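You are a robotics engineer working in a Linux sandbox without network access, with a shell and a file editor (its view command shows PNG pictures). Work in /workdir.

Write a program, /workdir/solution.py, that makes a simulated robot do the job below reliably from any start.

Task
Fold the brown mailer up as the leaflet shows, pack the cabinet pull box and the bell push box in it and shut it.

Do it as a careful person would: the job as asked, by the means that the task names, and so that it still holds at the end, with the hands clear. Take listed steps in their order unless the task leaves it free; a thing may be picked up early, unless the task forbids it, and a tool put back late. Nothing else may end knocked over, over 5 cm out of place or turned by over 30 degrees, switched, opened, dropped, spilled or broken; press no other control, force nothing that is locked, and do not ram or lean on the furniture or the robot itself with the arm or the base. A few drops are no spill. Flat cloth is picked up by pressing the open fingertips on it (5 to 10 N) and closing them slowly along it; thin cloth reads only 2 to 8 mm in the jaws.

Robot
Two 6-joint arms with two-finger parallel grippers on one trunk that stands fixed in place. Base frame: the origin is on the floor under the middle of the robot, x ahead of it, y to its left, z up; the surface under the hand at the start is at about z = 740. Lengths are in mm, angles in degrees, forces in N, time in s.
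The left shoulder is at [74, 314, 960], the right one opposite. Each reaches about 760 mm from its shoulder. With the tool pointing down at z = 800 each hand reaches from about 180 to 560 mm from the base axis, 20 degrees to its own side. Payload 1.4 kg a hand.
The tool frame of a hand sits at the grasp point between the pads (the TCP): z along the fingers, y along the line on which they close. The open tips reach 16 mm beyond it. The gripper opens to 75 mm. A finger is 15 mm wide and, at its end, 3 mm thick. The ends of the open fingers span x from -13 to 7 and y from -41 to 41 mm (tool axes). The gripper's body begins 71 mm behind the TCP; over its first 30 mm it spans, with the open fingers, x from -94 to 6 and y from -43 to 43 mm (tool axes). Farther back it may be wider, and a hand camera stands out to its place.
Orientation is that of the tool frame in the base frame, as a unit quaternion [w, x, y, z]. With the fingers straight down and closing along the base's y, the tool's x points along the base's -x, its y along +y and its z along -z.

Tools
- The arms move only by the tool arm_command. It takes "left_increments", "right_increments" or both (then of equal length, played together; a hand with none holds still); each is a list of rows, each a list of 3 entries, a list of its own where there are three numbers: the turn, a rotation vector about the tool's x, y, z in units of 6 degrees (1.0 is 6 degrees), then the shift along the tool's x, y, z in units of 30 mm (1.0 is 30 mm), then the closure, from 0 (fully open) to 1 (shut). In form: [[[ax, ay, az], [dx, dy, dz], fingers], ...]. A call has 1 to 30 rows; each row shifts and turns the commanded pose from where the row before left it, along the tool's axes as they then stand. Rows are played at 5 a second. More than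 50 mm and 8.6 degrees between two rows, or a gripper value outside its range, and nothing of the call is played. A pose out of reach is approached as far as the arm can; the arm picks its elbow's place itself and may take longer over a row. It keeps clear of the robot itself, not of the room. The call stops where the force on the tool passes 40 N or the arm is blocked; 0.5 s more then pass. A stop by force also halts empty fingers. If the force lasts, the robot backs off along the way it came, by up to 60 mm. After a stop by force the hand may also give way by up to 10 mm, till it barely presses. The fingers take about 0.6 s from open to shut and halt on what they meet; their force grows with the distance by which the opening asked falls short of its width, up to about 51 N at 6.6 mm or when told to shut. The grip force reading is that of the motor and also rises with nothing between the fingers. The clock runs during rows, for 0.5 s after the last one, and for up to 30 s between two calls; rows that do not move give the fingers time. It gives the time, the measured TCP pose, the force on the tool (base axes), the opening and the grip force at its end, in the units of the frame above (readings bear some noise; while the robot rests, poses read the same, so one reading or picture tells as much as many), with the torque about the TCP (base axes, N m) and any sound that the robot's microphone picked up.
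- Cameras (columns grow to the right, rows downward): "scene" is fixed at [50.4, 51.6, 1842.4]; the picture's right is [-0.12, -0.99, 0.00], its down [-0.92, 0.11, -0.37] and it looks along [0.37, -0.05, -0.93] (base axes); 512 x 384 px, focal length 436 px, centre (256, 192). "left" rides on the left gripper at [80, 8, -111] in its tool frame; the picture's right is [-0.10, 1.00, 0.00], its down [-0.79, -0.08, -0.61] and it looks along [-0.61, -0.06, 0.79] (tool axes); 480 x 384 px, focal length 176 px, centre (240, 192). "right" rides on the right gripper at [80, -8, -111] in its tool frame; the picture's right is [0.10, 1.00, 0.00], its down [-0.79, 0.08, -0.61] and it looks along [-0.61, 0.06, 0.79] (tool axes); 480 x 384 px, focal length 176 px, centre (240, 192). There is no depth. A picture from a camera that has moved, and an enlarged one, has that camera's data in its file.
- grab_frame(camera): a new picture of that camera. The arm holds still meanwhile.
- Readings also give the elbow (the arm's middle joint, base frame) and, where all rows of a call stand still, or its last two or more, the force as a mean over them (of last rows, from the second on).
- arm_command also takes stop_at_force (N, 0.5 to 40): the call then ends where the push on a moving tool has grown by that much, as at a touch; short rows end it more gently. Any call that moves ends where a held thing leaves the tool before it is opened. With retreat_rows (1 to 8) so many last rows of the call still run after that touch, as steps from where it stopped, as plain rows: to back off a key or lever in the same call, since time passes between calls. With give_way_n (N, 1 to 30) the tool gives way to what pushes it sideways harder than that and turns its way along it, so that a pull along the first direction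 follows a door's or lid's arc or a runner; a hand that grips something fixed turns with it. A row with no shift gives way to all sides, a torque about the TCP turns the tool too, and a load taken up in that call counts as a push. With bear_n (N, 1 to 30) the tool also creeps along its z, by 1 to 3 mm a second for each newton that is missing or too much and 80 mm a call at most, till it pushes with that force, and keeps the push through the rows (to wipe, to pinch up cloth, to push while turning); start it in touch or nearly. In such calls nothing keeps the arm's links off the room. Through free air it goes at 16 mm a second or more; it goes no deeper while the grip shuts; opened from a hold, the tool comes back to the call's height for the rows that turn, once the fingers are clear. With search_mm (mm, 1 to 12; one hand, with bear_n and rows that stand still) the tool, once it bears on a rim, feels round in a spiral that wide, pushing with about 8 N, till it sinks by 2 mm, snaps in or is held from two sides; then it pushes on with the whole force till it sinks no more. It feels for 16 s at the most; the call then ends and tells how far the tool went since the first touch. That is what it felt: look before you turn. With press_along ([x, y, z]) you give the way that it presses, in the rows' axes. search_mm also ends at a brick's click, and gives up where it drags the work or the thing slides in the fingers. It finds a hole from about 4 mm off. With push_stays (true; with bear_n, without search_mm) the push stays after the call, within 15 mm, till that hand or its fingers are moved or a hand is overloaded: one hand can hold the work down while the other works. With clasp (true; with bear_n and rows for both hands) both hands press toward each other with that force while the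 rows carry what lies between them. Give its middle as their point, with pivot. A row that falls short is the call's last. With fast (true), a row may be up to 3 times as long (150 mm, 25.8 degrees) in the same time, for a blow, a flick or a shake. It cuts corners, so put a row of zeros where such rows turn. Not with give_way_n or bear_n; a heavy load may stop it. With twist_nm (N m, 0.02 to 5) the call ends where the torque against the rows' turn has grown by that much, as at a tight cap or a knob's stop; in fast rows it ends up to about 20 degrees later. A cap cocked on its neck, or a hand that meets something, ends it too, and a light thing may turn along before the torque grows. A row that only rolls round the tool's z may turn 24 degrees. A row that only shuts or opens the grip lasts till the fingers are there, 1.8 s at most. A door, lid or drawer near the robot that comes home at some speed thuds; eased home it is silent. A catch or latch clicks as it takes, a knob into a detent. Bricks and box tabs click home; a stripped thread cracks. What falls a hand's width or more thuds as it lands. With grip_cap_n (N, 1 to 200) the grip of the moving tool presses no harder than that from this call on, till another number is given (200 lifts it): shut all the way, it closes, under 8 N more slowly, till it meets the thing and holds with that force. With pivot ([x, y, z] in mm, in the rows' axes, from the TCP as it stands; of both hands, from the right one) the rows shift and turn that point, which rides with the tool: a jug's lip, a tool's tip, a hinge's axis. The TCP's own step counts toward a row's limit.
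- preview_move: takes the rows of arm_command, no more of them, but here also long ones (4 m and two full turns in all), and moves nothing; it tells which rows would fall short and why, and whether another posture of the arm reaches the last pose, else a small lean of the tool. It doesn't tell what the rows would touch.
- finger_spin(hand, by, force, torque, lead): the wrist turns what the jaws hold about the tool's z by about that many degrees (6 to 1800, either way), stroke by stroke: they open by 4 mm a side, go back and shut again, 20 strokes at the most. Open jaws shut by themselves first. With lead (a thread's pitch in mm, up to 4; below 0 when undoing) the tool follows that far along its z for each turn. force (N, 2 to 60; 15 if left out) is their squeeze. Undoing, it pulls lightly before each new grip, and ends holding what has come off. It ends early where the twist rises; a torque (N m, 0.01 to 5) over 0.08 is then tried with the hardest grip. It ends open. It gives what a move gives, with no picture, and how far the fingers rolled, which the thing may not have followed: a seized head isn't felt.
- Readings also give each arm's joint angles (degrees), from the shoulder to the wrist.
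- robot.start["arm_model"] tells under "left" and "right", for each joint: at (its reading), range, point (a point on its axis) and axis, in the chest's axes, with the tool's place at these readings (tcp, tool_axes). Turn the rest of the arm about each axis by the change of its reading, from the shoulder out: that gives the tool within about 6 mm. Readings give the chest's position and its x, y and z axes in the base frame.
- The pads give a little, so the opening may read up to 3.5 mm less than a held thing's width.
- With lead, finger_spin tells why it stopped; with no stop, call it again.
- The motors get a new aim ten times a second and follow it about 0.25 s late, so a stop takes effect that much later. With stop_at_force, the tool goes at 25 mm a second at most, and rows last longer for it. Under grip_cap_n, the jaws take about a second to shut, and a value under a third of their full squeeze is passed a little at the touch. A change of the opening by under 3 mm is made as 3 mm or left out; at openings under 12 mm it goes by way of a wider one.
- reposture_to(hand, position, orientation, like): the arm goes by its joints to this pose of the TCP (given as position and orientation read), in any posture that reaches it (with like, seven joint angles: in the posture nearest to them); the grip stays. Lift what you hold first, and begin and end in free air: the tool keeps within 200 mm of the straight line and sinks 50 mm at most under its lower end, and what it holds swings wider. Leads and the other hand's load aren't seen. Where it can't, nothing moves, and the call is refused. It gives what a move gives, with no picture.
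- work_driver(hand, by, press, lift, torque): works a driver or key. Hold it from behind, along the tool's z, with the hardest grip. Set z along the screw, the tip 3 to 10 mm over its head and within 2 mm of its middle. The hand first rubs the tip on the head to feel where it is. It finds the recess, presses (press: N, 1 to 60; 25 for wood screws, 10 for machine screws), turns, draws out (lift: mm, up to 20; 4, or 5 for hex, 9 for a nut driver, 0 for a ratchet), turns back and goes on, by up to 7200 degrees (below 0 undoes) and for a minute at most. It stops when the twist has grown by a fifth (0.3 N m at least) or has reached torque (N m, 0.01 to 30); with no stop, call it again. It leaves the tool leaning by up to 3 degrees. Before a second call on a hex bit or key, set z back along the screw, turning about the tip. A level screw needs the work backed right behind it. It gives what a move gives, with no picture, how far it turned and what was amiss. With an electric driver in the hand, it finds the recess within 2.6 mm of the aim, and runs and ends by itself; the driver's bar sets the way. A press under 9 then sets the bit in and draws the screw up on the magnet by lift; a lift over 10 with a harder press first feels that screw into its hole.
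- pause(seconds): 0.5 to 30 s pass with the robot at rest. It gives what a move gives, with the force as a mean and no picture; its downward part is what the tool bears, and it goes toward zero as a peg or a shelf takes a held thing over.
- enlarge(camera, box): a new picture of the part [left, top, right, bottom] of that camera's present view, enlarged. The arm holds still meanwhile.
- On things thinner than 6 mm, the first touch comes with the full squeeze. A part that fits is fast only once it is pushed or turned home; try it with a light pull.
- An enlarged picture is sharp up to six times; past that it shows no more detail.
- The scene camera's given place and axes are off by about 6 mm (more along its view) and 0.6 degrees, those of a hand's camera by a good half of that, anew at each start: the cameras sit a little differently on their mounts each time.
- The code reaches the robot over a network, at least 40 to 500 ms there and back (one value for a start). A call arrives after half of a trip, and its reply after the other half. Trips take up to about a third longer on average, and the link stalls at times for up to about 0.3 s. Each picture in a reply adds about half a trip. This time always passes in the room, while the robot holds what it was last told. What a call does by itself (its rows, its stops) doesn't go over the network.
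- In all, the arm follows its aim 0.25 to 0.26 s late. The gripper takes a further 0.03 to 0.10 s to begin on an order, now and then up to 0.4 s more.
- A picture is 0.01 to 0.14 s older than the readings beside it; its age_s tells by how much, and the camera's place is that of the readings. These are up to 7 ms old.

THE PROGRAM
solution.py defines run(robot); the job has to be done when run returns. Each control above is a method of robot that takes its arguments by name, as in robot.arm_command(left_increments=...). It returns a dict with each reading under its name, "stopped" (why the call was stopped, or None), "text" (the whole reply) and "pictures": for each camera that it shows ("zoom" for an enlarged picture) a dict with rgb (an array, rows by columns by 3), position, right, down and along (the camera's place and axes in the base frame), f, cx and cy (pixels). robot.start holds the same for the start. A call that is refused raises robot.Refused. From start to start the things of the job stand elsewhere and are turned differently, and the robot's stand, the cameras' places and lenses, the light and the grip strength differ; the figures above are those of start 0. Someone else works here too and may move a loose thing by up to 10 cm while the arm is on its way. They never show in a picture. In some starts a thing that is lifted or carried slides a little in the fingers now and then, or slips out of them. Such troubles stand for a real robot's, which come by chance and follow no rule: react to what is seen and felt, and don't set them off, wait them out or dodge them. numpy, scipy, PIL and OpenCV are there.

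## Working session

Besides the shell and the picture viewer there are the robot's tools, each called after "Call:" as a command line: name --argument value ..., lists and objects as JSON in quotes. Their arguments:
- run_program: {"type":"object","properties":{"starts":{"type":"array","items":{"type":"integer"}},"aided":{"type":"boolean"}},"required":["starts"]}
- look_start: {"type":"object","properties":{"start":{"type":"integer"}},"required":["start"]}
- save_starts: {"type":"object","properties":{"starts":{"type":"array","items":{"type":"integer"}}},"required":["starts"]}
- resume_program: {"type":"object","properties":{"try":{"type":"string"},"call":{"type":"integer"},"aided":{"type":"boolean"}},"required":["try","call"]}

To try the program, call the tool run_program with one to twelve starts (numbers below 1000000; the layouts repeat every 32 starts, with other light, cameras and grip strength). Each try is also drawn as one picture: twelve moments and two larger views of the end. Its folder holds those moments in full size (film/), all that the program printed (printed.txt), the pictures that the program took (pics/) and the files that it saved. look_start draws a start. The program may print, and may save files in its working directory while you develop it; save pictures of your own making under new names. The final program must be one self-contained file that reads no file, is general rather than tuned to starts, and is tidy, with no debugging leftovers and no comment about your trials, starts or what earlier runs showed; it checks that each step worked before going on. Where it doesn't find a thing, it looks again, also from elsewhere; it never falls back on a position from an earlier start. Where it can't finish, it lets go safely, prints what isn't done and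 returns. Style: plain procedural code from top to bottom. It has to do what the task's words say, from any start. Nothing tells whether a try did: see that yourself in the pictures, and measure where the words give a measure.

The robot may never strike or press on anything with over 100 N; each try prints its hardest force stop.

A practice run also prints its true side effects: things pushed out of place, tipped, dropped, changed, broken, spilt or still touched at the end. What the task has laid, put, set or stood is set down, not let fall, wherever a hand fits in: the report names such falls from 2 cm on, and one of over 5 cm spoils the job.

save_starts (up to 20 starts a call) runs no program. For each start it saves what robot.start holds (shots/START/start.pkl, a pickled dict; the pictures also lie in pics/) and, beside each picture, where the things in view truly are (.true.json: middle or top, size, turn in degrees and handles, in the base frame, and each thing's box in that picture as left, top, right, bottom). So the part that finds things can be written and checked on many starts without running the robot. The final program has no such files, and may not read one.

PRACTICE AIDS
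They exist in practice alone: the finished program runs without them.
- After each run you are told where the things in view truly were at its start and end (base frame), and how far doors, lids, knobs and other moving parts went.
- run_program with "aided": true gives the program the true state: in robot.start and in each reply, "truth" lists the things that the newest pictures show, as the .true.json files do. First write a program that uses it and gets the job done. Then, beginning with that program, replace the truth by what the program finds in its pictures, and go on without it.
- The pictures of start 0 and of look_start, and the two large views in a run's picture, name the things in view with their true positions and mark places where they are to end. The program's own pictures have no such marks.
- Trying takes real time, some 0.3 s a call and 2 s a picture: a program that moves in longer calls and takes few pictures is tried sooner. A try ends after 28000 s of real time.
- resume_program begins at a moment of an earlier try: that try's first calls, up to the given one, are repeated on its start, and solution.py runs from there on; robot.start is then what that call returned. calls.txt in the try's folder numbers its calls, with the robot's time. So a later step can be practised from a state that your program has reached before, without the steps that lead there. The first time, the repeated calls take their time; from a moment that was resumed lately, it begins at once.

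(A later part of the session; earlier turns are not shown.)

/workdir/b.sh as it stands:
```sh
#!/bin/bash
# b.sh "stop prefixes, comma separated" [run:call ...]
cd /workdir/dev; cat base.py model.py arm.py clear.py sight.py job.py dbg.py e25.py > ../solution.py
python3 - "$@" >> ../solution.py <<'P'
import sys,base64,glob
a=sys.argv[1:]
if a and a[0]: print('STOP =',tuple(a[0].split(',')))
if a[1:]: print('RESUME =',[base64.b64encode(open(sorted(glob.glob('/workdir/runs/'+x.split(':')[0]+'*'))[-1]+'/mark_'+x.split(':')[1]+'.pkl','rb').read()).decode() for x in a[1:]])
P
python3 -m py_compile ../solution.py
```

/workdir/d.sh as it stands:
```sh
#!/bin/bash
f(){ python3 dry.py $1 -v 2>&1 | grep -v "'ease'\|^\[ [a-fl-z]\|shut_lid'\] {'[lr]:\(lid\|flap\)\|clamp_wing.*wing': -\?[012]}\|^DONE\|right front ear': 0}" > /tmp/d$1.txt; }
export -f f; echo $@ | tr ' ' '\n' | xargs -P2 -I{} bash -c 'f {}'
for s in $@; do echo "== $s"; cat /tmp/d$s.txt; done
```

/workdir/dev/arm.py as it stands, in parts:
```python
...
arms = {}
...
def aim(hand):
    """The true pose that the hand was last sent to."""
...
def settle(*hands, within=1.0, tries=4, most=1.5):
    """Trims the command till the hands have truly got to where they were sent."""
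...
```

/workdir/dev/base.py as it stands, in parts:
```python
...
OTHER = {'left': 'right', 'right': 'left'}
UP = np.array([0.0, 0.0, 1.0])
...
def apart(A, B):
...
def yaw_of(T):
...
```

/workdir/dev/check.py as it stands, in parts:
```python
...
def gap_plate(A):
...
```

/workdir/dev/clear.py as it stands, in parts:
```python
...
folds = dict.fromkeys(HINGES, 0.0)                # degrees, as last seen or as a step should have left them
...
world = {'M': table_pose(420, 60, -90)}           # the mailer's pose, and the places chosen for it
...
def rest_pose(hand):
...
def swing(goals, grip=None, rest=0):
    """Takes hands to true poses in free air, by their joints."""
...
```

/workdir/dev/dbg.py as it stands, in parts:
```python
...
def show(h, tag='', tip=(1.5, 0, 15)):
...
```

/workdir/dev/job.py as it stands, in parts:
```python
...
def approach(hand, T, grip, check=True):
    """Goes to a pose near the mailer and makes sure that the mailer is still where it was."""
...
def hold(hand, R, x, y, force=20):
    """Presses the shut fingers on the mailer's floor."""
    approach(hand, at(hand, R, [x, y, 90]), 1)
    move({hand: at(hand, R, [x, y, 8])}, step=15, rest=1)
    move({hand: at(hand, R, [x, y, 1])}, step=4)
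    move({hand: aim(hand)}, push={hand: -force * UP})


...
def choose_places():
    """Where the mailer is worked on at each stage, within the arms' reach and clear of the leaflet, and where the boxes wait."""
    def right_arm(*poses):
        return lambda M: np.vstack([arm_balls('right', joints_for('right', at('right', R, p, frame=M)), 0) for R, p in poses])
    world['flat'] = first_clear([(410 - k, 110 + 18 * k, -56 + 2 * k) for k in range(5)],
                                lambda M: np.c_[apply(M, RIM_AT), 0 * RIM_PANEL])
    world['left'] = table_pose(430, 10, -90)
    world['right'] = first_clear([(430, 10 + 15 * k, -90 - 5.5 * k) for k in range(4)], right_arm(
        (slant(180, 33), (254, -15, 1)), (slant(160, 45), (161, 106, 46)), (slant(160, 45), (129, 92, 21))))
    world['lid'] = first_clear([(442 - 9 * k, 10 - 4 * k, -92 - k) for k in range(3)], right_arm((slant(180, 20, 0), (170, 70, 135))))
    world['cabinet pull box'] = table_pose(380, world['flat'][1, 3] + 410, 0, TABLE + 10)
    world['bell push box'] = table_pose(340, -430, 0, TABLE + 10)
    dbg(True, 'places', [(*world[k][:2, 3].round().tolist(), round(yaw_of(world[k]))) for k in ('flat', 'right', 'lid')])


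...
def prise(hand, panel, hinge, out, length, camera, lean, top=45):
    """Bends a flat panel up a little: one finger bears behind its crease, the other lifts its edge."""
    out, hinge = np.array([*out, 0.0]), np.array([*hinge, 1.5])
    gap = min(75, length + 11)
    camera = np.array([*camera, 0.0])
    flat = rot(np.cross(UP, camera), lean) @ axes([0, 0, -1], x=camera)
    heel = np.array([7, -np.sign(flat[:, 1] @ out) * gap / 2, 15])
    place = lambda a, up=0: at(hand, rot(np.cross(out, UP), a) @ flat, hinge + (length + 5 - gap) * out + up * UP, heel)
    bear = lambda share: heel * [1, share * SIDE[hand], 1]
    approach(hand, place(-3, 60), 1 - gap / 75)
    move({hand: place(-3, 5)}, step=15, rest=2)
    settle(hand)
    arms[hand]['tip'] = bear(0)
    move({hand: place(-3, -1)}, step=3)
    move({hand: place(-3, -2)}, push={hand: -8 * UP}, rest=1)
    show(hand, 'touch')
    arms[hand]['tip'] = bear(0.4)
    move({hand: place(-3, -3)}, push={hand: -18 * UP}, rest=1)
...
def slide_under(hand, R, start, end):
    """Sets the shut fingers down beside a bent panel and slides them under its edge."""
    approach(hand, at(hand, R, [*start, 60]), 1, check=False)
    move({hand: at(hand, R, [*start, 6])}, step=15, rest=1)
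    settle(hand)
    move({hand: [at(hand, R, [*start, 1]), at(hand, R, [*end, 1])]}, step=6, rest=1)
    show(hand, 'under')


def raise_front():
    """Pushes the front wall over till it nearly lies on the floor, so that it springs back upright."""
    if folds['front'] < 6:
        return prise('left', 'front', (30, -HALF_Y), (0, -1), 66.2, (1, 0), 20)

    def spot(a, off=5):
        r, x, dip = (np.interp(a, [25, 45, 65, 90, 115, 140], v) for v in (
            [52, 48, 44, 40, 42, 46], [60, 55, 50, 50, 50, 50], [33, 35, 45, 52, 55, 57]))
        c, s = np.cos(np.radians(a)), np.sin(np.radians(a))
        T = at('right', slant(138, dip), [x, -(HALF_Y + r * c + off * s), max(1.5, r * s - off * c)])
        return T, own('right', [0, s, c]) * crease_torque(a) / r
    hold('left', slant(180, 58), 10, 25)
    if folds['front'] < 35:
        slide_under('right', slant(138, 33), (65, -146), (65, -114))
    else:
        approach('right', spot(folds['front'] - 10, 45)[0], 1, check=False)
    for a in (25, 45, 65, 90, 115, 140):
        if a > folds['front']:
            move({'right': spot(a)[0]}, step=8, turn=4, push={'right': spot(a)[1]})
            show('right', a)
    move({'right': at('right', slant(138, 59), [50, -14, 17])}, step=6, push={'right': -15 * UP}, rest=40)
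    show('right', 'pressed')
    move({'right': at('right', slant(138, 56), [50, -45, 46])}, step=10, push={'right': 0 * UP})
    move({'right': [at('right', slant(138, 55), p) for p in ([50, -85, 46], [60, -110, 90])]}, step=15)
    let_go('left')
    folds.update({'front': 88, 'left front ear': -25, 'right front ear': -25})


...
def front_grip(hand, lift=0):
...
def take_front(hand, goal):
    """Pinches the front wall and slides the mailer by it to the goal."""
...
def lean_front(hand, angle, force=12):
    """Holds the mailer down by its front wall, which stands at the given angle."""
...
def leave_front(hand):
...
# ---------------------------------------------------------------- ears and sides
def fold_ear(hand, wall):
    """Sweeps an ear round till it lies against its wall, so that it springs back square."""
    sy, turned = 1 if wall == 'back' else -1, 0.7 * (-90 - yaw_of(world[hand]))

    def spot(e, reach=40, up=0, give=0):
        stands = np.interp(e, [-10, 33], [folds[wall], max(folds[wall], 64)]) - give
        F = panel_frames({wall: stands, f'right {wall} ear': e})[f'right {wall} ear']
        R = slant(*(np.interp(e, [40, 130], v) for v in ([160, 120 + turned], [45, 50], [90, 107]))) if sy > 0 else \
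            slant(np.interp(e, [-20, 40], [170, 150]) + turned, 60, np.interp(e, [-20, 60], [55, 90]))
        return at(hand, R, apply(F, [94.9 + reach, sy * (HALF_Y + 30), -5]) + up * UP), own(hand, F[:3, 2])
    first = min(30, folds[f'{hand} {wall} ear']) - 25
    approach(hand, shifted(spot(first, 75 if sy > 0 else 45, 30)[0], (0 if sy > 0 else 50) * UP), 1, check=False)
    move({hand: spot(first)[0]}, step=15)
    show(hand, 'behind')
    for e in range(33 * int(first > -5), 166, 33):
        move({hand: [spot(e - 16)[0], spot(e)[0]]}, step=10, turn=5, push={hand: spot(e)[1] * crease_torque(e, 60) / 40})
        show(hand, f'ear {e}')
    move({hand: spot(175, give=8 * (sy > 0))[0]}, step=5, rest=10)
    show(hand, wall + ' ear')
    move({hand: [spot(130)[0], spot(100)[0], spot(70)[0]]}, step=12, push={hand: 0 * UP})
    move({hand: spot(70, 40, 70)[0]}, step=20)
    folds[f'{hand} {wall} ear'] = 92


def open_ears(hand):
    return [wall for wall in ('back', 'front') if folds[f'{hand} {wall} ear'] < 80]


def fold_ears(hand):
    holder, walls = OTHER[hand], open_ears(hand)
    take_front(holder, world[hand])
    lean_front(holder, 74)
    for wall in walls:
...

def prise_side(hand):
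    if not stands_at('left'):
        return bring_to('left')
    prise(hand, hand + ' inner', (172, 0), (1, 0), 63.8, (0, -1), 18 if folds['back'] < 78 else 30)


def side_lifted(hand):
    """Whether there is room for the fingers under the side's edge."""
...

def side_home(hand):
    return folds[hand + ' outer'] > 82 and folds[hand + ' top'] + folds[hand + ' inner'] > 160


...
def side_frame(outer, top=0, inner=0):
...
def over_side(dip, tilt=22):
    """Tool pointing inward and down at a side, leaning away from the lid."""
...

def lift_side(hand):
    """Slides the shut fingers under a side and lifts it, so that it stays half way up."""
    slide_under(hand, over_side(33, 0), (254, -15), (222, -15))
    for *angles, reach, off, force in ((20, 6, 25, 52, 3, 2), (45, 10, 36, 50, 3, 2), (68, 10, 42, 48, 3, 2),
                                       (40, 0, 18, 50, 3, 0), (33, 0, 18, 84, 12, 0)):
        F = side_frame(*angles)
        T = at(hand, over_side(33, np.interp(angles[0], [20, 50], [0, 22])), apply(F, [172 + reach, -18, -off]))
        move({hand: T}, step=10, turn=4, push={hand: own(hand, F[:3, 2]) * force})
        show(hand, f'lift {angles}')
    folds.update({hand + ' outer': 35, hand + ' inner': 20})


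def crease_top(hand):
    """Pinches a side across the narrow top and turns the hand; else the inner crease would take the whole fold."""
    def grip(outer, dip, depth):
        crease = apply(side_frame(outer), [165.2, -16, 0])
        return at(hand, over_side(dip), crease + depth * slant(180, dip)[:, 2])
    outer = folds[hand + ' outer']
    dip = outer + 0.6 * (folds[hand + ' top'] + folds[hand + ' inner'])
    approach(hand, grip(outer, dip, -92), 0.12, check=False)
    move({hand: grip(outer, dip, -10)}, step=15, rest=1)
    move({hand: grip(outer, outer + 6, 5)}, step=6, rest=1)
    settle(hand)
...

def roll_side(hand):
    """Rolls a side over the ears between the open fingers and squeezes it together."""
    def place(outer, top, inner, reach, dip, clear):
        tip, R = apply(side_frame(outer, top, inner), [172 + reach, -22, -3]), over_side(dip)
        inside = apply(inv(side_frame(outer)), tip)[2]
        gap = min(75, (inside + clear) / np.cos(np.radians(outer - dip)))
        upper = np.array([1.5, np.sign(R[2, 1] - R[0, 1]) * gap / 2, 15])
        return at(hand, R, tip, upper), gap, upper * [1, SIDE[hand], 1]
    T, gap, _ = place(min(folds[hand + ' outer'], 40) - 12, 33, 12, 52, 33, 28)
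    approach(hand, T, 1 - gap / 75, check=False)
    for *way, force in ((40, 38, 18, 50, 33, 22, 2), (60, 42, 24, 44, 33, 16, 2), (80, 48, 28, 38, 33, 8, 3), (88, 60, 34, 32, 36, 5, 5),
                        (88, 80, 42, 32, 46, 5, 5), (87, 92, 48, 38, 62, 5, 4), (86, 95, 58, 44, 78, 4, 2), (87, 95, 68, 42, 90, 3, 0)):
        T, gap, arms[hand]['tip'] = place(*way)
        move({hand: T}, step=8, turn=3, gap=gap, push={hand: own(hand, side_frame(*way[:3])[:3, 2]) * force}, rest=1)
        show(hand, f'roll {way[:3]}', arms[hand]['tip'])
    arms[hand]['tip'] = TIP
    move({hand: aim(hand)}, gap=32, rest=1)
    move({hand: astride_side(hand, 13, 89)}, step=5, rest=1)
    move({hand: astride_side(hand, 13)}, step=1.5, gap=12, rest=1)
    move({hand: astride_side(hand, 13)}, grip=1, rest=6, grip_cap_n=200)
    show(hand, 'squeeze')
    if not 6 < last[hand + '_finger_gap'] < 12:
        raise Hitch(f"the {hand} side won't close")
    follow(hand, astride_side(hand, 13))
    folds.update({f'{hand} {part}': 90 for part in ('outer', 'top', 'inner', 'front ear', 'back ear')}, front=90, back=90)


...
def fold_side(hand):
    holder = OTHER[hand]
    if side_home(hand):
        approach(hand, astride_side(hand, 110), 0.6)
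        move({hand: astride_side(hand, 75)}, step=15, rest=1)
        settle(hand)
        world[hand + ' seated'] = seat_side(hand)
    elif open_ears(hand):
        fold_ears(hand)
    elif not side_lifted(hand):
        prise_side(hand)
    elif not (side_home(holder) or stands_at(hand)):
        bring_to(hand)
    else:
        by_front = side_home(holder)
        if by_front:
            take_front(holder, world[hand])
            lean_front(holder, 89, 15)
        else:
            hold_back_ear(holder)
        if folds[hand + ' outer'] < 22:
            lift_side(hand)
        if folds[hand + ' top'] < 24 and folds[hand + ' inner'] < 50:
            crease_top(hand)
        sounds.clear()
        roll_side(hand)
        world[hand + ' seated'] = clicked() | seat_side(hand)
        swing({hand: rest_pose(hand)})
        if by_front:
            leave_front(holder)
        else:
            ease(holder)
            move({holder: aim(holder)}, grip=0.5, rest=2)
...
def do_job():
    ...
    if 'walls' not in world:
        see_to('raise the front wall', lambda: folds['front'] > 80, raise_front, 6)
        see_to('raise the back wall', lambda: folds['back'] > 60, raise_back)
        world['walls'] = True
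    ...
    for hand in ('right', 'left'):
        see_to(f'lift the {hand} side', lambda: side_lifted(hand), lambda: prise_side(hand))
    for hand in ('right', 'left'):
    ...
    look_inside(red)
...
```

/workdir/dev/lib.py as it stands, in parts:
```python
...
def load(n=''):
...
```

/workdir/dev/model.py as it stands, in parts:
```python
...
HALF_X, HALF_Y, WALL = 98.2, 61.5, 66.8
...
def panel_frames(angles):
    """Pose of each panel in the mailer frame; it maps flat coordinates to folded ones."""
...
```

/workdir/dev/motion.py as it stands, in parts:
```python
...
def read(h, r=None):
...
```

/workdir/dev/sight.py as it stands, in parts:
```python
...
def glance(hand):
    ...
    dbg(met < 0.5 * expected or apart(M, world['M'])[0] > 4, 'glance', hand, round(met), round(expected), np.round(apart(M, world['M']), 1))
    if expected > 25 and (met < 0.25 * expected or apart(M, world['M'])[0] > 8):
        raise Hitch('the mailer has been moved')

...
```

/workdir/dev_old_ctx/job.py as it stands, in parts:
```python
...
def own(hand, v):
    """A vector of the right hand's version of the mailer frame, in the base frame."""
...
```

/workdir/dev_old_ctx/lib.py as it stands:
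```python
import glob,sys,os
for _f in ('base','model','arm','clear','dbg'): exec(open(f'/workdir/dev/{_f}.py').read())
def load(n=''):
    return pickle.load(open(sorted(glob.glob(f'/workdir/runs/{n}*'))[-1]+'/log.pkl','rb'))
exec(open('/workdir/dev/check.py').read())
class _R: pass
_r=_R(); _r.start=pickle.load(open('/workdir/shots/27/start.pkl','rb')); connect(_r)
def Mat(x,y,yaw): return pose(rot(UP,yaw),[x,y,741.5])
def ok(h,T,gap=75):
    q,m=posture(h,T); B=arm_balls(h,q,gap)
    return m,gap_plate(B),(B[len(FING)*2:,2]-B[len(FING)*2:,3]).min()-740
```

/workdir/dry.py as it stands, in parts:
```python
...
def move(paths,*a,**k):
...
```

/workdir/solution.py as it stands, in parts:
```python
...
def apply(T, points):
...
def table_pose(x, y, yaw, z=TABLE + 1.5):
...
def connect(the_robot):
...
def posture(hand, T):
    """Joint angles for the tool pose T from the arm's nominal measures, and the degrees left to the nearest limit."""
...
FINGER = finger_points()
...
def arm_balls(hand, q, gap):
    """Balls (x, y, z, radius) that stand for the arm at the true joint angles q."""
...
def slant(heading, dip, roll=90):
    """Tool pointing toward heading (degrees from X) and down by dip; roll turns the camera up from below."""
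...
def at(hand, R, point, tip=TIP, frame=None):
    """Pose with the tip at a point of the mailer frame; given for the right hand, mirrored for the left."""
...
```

```bash
cd /workdir
grep -A14 'raise the front wall @184' runs/053_start27/trace.txt | cut -c1-170; grep -B1 -A12 'raise the front wall' runs/053_start12/trace.txt | grep -A9 under | cut -c1-170; grep -n 'fold the right ears\|lift the right' runs/053_start*/trace.txt | cut -c1-110; cat dev/check.py
```

```text
[raise the front wall @184 t=357 cpu=33]
   glance left 108 114 [5.8 0. ]
    . under r tip=65,-135,-2 err=0,-21,-3 F=-10,-13,12 g=0 412,101,741,-60,0 front=12 LW=19
    . 25 r tip=65,-129,9 err=5,-19,-8 F=-4,-5,-2 g=0 412,102,741,-60,0 front=21 LW=19
    . 45 r tip=61,-114,26 err=6,-15,-4 F=-6,-12,0 g=0 416,107,741,-59,0 front=32 LW=19
    . 65 r tip=58,-95,45 err=8,-11,7 F=-7,-13,4 g=0 419,112,741,-59,0 front=50 LW=19
    . 90 r tip=51,-48,54 err=1,19,14 F=-8,-4,2 g=0 419,112,741,-59,0 front=96
    . 115 r tip=53,-30,49 err=3,18,9 F=-8,-5,4 g=0 419,112,741,-59,0 front=115
    . 140 r tip=53,-15,39 err=3,15,5 F=-6,-4,3 g=0 419,112,741,-59,0 front=134
    . pressed r tip=53,-6,17 err=3,8,0 F=-2,-1,16 g=0 419,112,741,-59,0 front=158 LFE=-69 RFE=-64
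look #59 0.80 422,112,-58 front=93 LFE=-38 LW=19 RFE=-28
[raise the back wall @211 t=414 cpu=36]
    . pinch l tip=-111,192,11 err=-1,0,-3 F=7,6,-0 g=2 418,107,741,-58,0 LFE=-38 LW=29 RFE=-28
    . upright l tip=-115,55,130 err=-1,1,-0 F=2,-1,-2 g=2 416,107,741,-57,0 LW=-9 lid=5 RFE=-28
    . over l tip=-109,-44,87 err=-1,-4,4 F=2,2,4 g=2 411,101,741,-61,0 back=140 LBE=-7 LFE=-38 LW=-33 lid=9 RFE=-28
    . under r tip=66,-139,-1 err=1,-25,-2 F=-9,-14,11 g=0 418,102,741,-54,0 front=14 LW=18
    . 25 r tip=66,-135,9 err=6,-24,-9 F=-6,-13,1 g=0 418,102,741,-54,0 front=22 LW=18
    . 45 r tip=64,-115,28 err=9,-16,-2 F=-7,-14,1 g=0 422,110,741,-52,0 front=34 LW=18
    . 65 r tip=52,-67,56 err=2,17,18 F=-3,-3,0 g=0 422,110,741,-52,0 front=86
    . 90 r tip=50,-51,53 err=-0,16,13 F=-8,-5,3 g=0 422,110,741,-52,0 front=101
    . 115 r tip=53,-38,43 err=3,10,3 F=-9,-4,2 g=0 422,110,741,-52,0 front=118
    . 140 r tip=52,-26,34 err=2,3,1 F=-9,-6,5 g=0 422,110,741,-52,0 front=135
    . pressed r tip=51,-19,17 err=1,-5,-0 F=-2,-3,18 g=0 422,110,741,-52,0 front=157 LFE=-65 RFE=-60
look #68 0.86 423,117,-51 front=93 LFE=-35 LW=17 RFE=-28
[raise the back wall @241 t=490 cpu=52]
runs/053_start12/trace.txt:81:[fold the right ears in @295 t=598 cpu=58]
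runs/053_start12/trace.txt:89:[fold the right ears in @337 t=673 cpu=60]
runs/053_start12/trace.txt:111:[lift the right side @445 t=861 cpu=67]
runs/053_start27/trace.txt:68:[fold the right ears in @259 t=510 cpu=41]
runs/053_start27/trace.txt:75:[fold the right ears in @303 t=584 cpu=44]
runs/053_start27/trace.txt:96:[lift the right side @409 t=765 cpu=51]
runs/053_start5/trace.txt:82:[fold the right ears in @304 t=631 cpu=50]
runs/053_start5/trace.txt:90:[fold the right ears in @346 t=708 cpu=53]
runs/053_start5/trace.txt:111:[lift the right side @452 t=904 cpu=60]
FING=FINGER
def gap_between(A,B):
    from scipy.spatial.distance import cdist
    return (cdist(A[:,:3],B[:,:3])-A[:,3:]-B[:,3]).min()
def gap_plate(A):
    A=A[A[:,0]<400]; A=A[np.hypot(A[:,0]-70,np.abs(A[:,1])-300)>110]
    if not len(A): return 200
    d=np.maximum(np.abs(A[:,:3]-[32,0,886])-[133,425,7],0)
    return (np.linalg.norm(d,axis=1)-A[:,3]).min()
def gap_panels(A,M,ang):
    out={}
    for n,F in panel_frames(ang).items():
        p=apply(inv(M@F),A[:,:3]); o=PANELS[n][3]; a=o; b=np.roll(o,-1,0)
        t=np.clip(((p[:,None,:2]-a)*(b-a)).sum(-1)/((b-a)**2).sum(-1),0,1)
        d=np.linalg.norm(p[:,None,:2]-a-t[...,None]*(b-a),axis=-1).min(1)*~inside(o,p[:,:2])
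        out[n]=(np.hypot(d,np.maximum(np.abs(p[:,2])-1.5,0))-A[:,3]).min()
    return out
def margin(h,q):
    lo,hi=arms[h]['range'].T
    return min((q-lo).min(),(hi-q).min(),q[2]-25)
def inside(o,p):
    a=o; b=np.roll(o,-1,0)
    c=((a[:,1]>p[:,None,1])!=(b[:,1]>p[:,None,1]))&(p[:,None,0]<(b[:,0]-a[:,0])*(p[:,None,1]-a[:,1])/(b[:,1]-a[:,1]+1e-12)+a[:,0])
    return c.sum(1)%2==1
```

```bash
cd /workdir; cat dev/lib.py; cat > t.py <<'E'
import sys,pickle,runpy,numpy as np,os
os.makedirs('/tmp/t',exist_ok=True); os.chdir('/tmp/t')
G=runpy.run_path('/workdir/solution.py',init_globals={'NO_TRACE':1}); g=G['run'].__globals__
exec(open('/workdir/dev/check.py').read(),g); globals().update({k:v for k,v in g.items() if not k.startswith('__')})
class R: start=pickle.load(open('/workdir/shots/27/start.pkl','rb'))
connect(R)
def dense():
    P=[]
    for z in np.arange(15,-66,-2.):
        wide=np.interp(-z,[-15,35,52],[-4,-50,-94]); th=np.interp(-z,[-15,12,55],[2.5,6.5,22])
        P+=[(x,y,z) for x in np.linspace(wide,7,2+int((7-wide)/3)) for y in (0,th)]
    return np.array(P)
D=dense()
def fingers(T,gap=0): return apply(T,np.vstack([(D+[0,gap/2,0])*[1,s,1] for s in (1,-1)]))
E
cat > t2.py <<'E'
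exec(open('/workdir/t.py').read())
for hd in (138,125,115,105,95):
  for dip,roll in ((33,90),(33,105),(28,90),(28,100),(24,90)):
    out=[]
    for k in (0,4):
        M=table_pose(410-k,110+18*k,-56+2*k); T=at('right',slant(hd,dip,roll),[65,-146,1],frame=M); q,m=posture('right',T)
        B=arm_balls('right',q,0); out+=[round(m),round(gap_plate(B)),round((B[len(FINGER)*2:,2]-B[len(FINGER)*2:,3]).min()-740),round(B[:,0][B[:,2]<880].min())]
    P=fingers(at('right',slant(hd,dip,roll),[65,0,1],frame=np.eye(4)))
    print(hd,dip,roll,'pen',round(-P[P[:,2]>12.5][:,1].max(),1),'low',round(P[:,2].min(),1),out)
E
./b.sh ""; python3 t2.py
```

```text
import glob,sys,os
NO_TRACE=1
for _f in ('base','model','arm','clear','sight','dbg'): exec(open(f'/workdir/dev/{_f}.py').read())
def load(n=''):
    return pickle.load(open(sorted(glob.glob(f'/workdir/runs/{n}*'))[-1]+'/log.pkl','rb'))
exec(open('/workdir/dev/check.py').read())
class _R: pass
_r=_R(); _r.start=pickle.load(open('/workdir/shots/27/start.pkl','rb')); connect(_r)
def Mat(x,y,yaw): return pose(rot(UP,yaw),[x,y,741.5])
def ok(h,T,gap=75):
    q,m=posture(h,T); B=arm_balls(h,q,gap)
    return m,gap_plate(B),(B[len(FING)*2:,2]-B[len(FING)*2:,3]).min()-740

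def replay(e):
    last.update(e['state']); return make_view(e['cam'],e['pic'])
def overlay(view,pic,M,ang,scale=1):
    im=cv2.resize(pic['rgb'][...,::-1].copy(),None,fx=scale,fy=scale); e=match_edges(view,panel_poses(M,ang),4)
    for uv,o,s,w in zip(e['uv'],e['outer'],e['strength']*np.exp(-(e['off']/4)**2),e['weight']):
        if w>0: cv2.circle(im,tuple(np.round((uv+.5)*scale-.5).astype(int).tolist()),1,((0,255,0) if o else (255,255,0)) if s>.4 else (0,0,255),-1)
    return im
def sheet(ims,c):
    h,w=max(i.shape[0] for i in ims),max(i.shape[1] for i in ims); ims=[np.pad(i,((0,h-i.shape[0]),(0,w-i.shape[1]),(0,0))) for i in ims]
    while len(ims)%c: ims.append(ims[0]*0)
    cv2.imwrite('/workdir/pics/s.png',np.vstack([np.hstack(ims[i:i+c]) for i in range(0,len(ims),c)]))
def shot(s):
    import json
    st=pickle.load(open(f'/workdir/shots/{s}/start.pkl','rb')); T={}
    for f in glob.glob(f'/workdir/shots/{s}/pics/*.true.json'):
        for t in json.load(open(f))['things']: T[t['name']]=t
    return st,T
138 33 90 pen -40.6 low -1.1 [40, 63, 17, 226, 41, 87, 17, 257]
138 33 105 pen -33.0 low -2.2 [40, 58, -1, 228, 41, 83, -1, 258]
138 28 90 pen -37.5 low -1.2 [37, 70, 8, 225, 37, 93, 8, 257]
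138 28 100 pen -33.8 low -2.0 [37, 63, -4, 226, 37, 88, -4, 257]
138 24 90 pen -35.2 low -1.3 [33, 75, 1, 225, 34, 98, 1, 257]
125 33 90 pen -17.6 low -1.1 [30, 51, 17, 205, 43, 69, 17, 233]
125 33 105 pen -7.5 low -2.2 [27, 44, -1, 210, 41, 66, -1, 236]
125 28 90 pen -13.8 low -1.2 [19, 54, 8, 203, 33, 75, 8, 232]
125 28 100 pen -8.6 low -2.0 [17, 50, -4, 206, 31, 70, -4, 233]
125 24 90 pen -11.0 low -1.3 [10, 51, 1, 202, 25, 80, 1, 231]
115 33 90 pen 0.8 low -1.1 [17, 31, 17, 194, 32, 60, 17, 218]
115 33 105 pen 6.9 low -2.2 [14, 27, -1, 200, 29, 56, -1, 224]
115 28 90 pen 2.2 low -1.2 [6, 25, 8, 191, 21, 64, 8, 216]
115 28 100 pen 6.8 low -2.0 [3, 24, -4, 194, 19, 59, -4, 219]
115 24 90 pen 3.7 low -1.3 [-4, 25, 1, 189, 13, 61, 1, 215]
105 33 90 pen 5.2 low -1.1 [8, 6, 17, 186, 23, 45, 17, 207]
105 33 105 pen 9.0 low -2.2 [4, 1, -1, 194, 20, 40, -1, 215]
105 28 90 pen 6.2 low -1.2 [-4, 1, 8, 182, 13, 38, 8, 204]
105 28 100 pen 11.2 low -2.0 [-6, 1, -4, 187, 10, 37, -4, 208]
105 24 90 pen 8.1 low -1.3 [-13, 1, 1, 180, 4, 35, 1, 203]
95 33 90 pen 9.0 low -1.1 [4, -15, 17, 182, 19, 22, 17, 201]
95 33 105 pen 8.9 low -2.2 [-1, -19, -1, 182, 15, 17, -1, 209]
95 28 90 pen 10.0 low -1.2 [-9, -16, 8, 178, 7, 16, 8, 197]
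95 28 100 pen 11.8 low -2.0 [-12, -18, -4, 176, 5, 14, -4, 202]
95 24 90 pen 12.4 low -1.3 [-18, -19, 1, 173, -1, 12, 1, 194]
```

```bash
cd /workdir/dev; cp job.py job_054.py; python3 - <<'E'
s=open('job.py').read()
def rep(a,b):
    global s
    assert s.count(a)==1,(s.count(a),a)
    s=s.replace(a,b)
def cut(a,b,new):
    global s
    i=s.index(a); j=s.index(b,i); s=s[:i]+new+s[j:]
# front wall
rep('''        r, x, dip = (np.interp(a, [25, 45, 65, 90, 115, 140], v) for v in (
            [52, 48, 44, 40, 42, 46], [60, 55, 50, 50, 50, 50], [33, 35, 45, 52, 55, 57]))''',
'''        r, x, heading, dip = (np.interp(a, [25, 45, 65, 90, 115, 140], v) for v in (
            [55, 53, 47, 41, 42, 46], [62, 58, 54, 50, 50, 50], [113, 113, 124, 138, 138, 138], [33, 33, 40, 52, 55, 57]))''')
rep("T = at('right', slant(138, dip), [x,","T = at('right', slant(heading, dip), [x,")
rep("slide_under('right', slant(138, 33), (65, -146), (65, -114))","slide_under('right', slant(113, 33), (65, -146), (65, -117))")
# lean along the wall
rep('''    move({hand: aim(hand)}, push={hand: -force * UP})
    move({hand: front_grip(hand)}, step=6, turn=4, rest=1)''','''    along = own(hand, [0, np.cos(np.radians(angle)), -np.sin(np.radians(angle))])
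    move({hand: aim(hand)}, push={hand: -force / 2 * UP})
    move({hand: front_grip(hand)}, step=6, turn=4, push={hand: force * along}, rest=1)''')
# ears
cut('def fold_ear(hand, wall):','def open_ears','''def fold_ear(hand, wall):
    """Sweeps an ear round till it lies against its wall, so that it springs back square."""
    back, turned = wall == 'back', 0.7 * (-90 - yaw_of(world[hand]))

    def spot(e, reach=40, up=0):
        if back:
            stands, height = np.interp(e, [-20, 25, 90, 135, 175], [folds[wall], 77, 77, 65, 54]), np.interp(e, [0, 90], [34, 25])
            R = slant(*(np.interp(e, [40, 130], v) for v in ([160, 120 + turned], [45, 50], [90, 107])))
        else:
            stands, height = folds[wall], -30
            R = slant(np.interp(e, [-20, 40], [170, 150]) + turned, 60, np.interp(e, [-20, 60], [20, 90]))
        F = panel_frames({wall: stands, f'right {wall} ear': e})[f'right {wall} ear']
        return at(hand, R, apply(F, [94.9 + reach, np.sign(height) * HALF_Y + height, -5]) + up * UP), own(hand, F[:3, 2])
    rests = folds[f'{hand} {wall} ear']
    first = min(30, rests) - 22
    approach(hand, spot(first, 75, 30)[0] if back else spot(first, 45, 80)[0], 1, check=False)
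    move({hand: spot(first)[0]}, step=15)
    show(hand, 'behind')
    for e in range(33 * int(first > -15), 166, 33):
        force = (2.6 if back else 1.6) * (e > rests + 20)
        move({hand: [spot(e - 16)[0], spot(e)[0]]}, step=10, turn=5, push={hand: spot(e)[1] * force})
        settle(hand, within=7, tries=2, most=4)
        show(hand, f'ear {e}')
    move({hand: spot(175)[0]}, step=5, rest=10)
    show(hand, wall + ' ear')
    arms[hand]['trim'] = np.zeros(6)
    move({hand: [spot(130)[0], spot(100)[0], spot(70)[0]]}, step=12, push={hand: 0 * UP})
    move({hand: spot(70, 40, 70)[0]}, step=20)
    folds[f'{hand} {wall} ear'] = 92


''')
cut('def prise_side(hand):','def side_home','')
cut('def lift_side(hand):','def roll_side','''def lift_side(hand):
    """Tips the mailer up by its front wall, slides a finger under a side and lifts that, so that it stays half way up."""
    def under(outer, reach, off):
        F = side_frame(outer, 3, 2)
        return at(hand, over_side(33, 0), apply(F, [172 + reach, -30, -off])), own(hand, F[:3, 2])
    holder = OTHER[hand]
    take_front(holder, world[hand])
    move({holder: front_grip(holder, 32)}, step=8, rest=1)
    show(holder, 'tipped')
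    slide_under(hand, over_side(33, 0), (256, -30), (218, -30))
    move({hand: under(10, 46, 14)[0], holder: front_grip(holder)}, step=6, rest=1)
    lean_front(holder, 92)
    for *way, force in ((25, 46, 9, 1.5), (50, 44, 4, 1.5), (74, 42, 3, 1.5), (40, 46, 6, 0), (32, 86, 16, 0)):
        T, normal = under(*way)
        move({hand: T}, step=10, push={hand: normal * force}, rest=1)
        show(hand, f'lift {way}')
    folds[hand + ' outer'] = 34
    swing({hand: rest_pose(hand)})
    leave_front(holder)


''')
cut("    T, gap, _ = place(min(folds[hand + ' outer'], 40)","        T, gap, arms[hand]['tip']",'''    rests = [folds[f'{hand} {part}'] for part in ('outer', 'top', 'inner')]
    T, gap, _ = place(rests[0] - 12, *rests[1:], 46, 33, 28)
    approach(hand, T, 1 - gap / 75, check=False)
    for *way, force in ((rests[0] + 6, 2, 2, 46, 33, 30, 1.5), (62, 4, 3, 44, 33, 40, 1.5), (80, 5, 4, 40, 33, 40, 2),
                        (90, 14, 9, 38, 33, 26, 4.5), (90, 42, 8, 38, 34, 10, 4), (90, 72, 8, 38, 40, 5, 3.5),
                        (89, 97, 14, 40, 58, 4, 4), (88, 98, 38, 44, 72, 4, 3), (87, 97, 56, 46, 82, 3, 2), (87, 95, 68, 44, 90, 3, 0)):
        way[:3] = np.maximum(way[:3], rests).round().tolist()
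''')
rep('''    elif not side_lifted(hand):
        prise_side(hand)
''','''    elif folds[hand + ' outer'] < 20:
        lift_side(hand)
''')
rep('''        if folds[hand + ' outer'] < 22:
            lift_side(hand)
        if folds[hand + ' top'] < 24 and folds[hand + ' inner'] < 50:
            crease_top(hand)
''','')
rep("lambda: side_lifted(hand), lambda: prise_side(hand))","lambda: folds[hand + ' outer'] > 20, lambda: lift_side(hand))")
rep("(slant(180, 33), (254, -15, 1))","(slant(180, 33), (256, -30, 1))")
rep("place(-3, 60)","place(-4, 60)"); s=s.replace("place(-3,","place(-4,")
open('job.py','w').write(s)
s=open('sight.py').read()
rep("apart(M, world['M'])[0] > 8):","apart(M, world['M'])[0] > 12):")
open('sight.py','w').write(s)
E
cd ..; ./b.sh ""; ./d.sh 27 8 | cut -c1-200
```

```text
== 27
   places [(410.0, 110.0, -56), (430.0, 10.0, -90), (442.0, 10.0, -92)]
   park cabinet pull box 0 0 25
   park bell push box 0 24 35
   drag [410. 110.] -56 [-120.   92.] [ 60. -95.] -20
  !! raise the front wall ['swing', 'approach', 'slide_under', 'raise_front'] arms,plate,jl,jr [159.   3.  50.  20.]  
dry ok, t= 1058.0 calls 464
== 8
   places [(406.0, 182.0, -48), (430.0, 55.0, -106), (424.0, 2.0, -94)]
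   park cabinet pull box 0 0 25
   park bell push box 180 0 42
   drag [406. 182.] -48 [-120.   92.] [120. -92.] 61
  !! raise the back wall ['raise_back'] arms,plate,jl,jr [499.  -1.   1.  19.] [  -7.  -19.  174.   -1.   49. -108.] 
   !! route right -3 106 20
  !! shut the lid ['fold_flap', 'ready_lid', 'shut_lid'] arms,plate,jl,jr [153. 101.  28.   2.]  [ 13.  37. 142. -86.  26. -89.]
  !! shut the lid ['fold_flap', 'ready_lid', 'shut_lid'] arms,plate,jl,jr [153. 101.  28.   2.]  [ 13.  37. 142. -86.  26. -89.]
dry ok, t= 1106.7 calls 477
```

```bash
cd /workdir; sed -i "s/approach(hand, at(hand, R, \[\*start, 60\]), 1, check=False)/approach(hand, at(hand, R, [*start, 32]), 1, check=False)/" dev/job.py; ./b.sh ""; ./d.sh 1 19 30 2 | cut -c1-200
```

```text
== 1
   places [(410.0, 110.0, -56), (430.0, 10.0, -90), (442.0, 10.0, -92)]
   park cabinet pull box 180 24 -11
   park cabinet pull box 180 12 26
   park bell push box 180 0 37
   drag [410.  60.] -56 [-120.   92.] [135.   0.] -4
   drag [410. 110.] -56 [-120.   92.] [120. -92.] -30
   !! route right -7 106 19
dry ok, t= 1106.9 calls 489
== 19
   places [(410.0, 110.0, -56), (430.0, 40.0, -101), (442.0, 10.0, -92)]
   park cabinet pull box 0 0 23
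   park bell push box 0 0 28
   drag [395.  40.] -22 [60. 95.] [ 60. -95.] 50
   drag [410. 110.] -56 [-60. 190.] [120. -92.] -26
   !! route right -7 106 19
dry ok, t= 1112.9 calls 489
== 30
   places [(406.0, 182.0, -48), (430.0, 25.0, -96), (442.0, 10.0, -92)]
   park cabinet pull box 180 0 25
   park bell push box 180 0 40
   drag [396. 239.] -111 [-120.  -92.] [120.  92.] 81
   drag [399. 192.] -61 [-120.   92.] [203.   0.] 42
   drag [406. 182.] -48 [-120.   92.] [120. -92.] -12
  !! raise the back wall ['raise_back'] arms,plate,jl,jr [499.  -1.   1.  19.] [  -7.  -19.  174.   -1.   50. -107.] 
dry ok, t= 1126.7 calls 499
== 2
   places [(410.0, 110.0, -56), (430.0, 10.0, -90), (442.0, 10.0, -92)]
   park cabinet pull box 0 0 32
   park bell push box 0 0 36
   drag [410. 110.] -56 [-120.   92.] [120.  92.] 122
   !! route right -7 106 19
dry ok, t= 1061.0 calls 464
```

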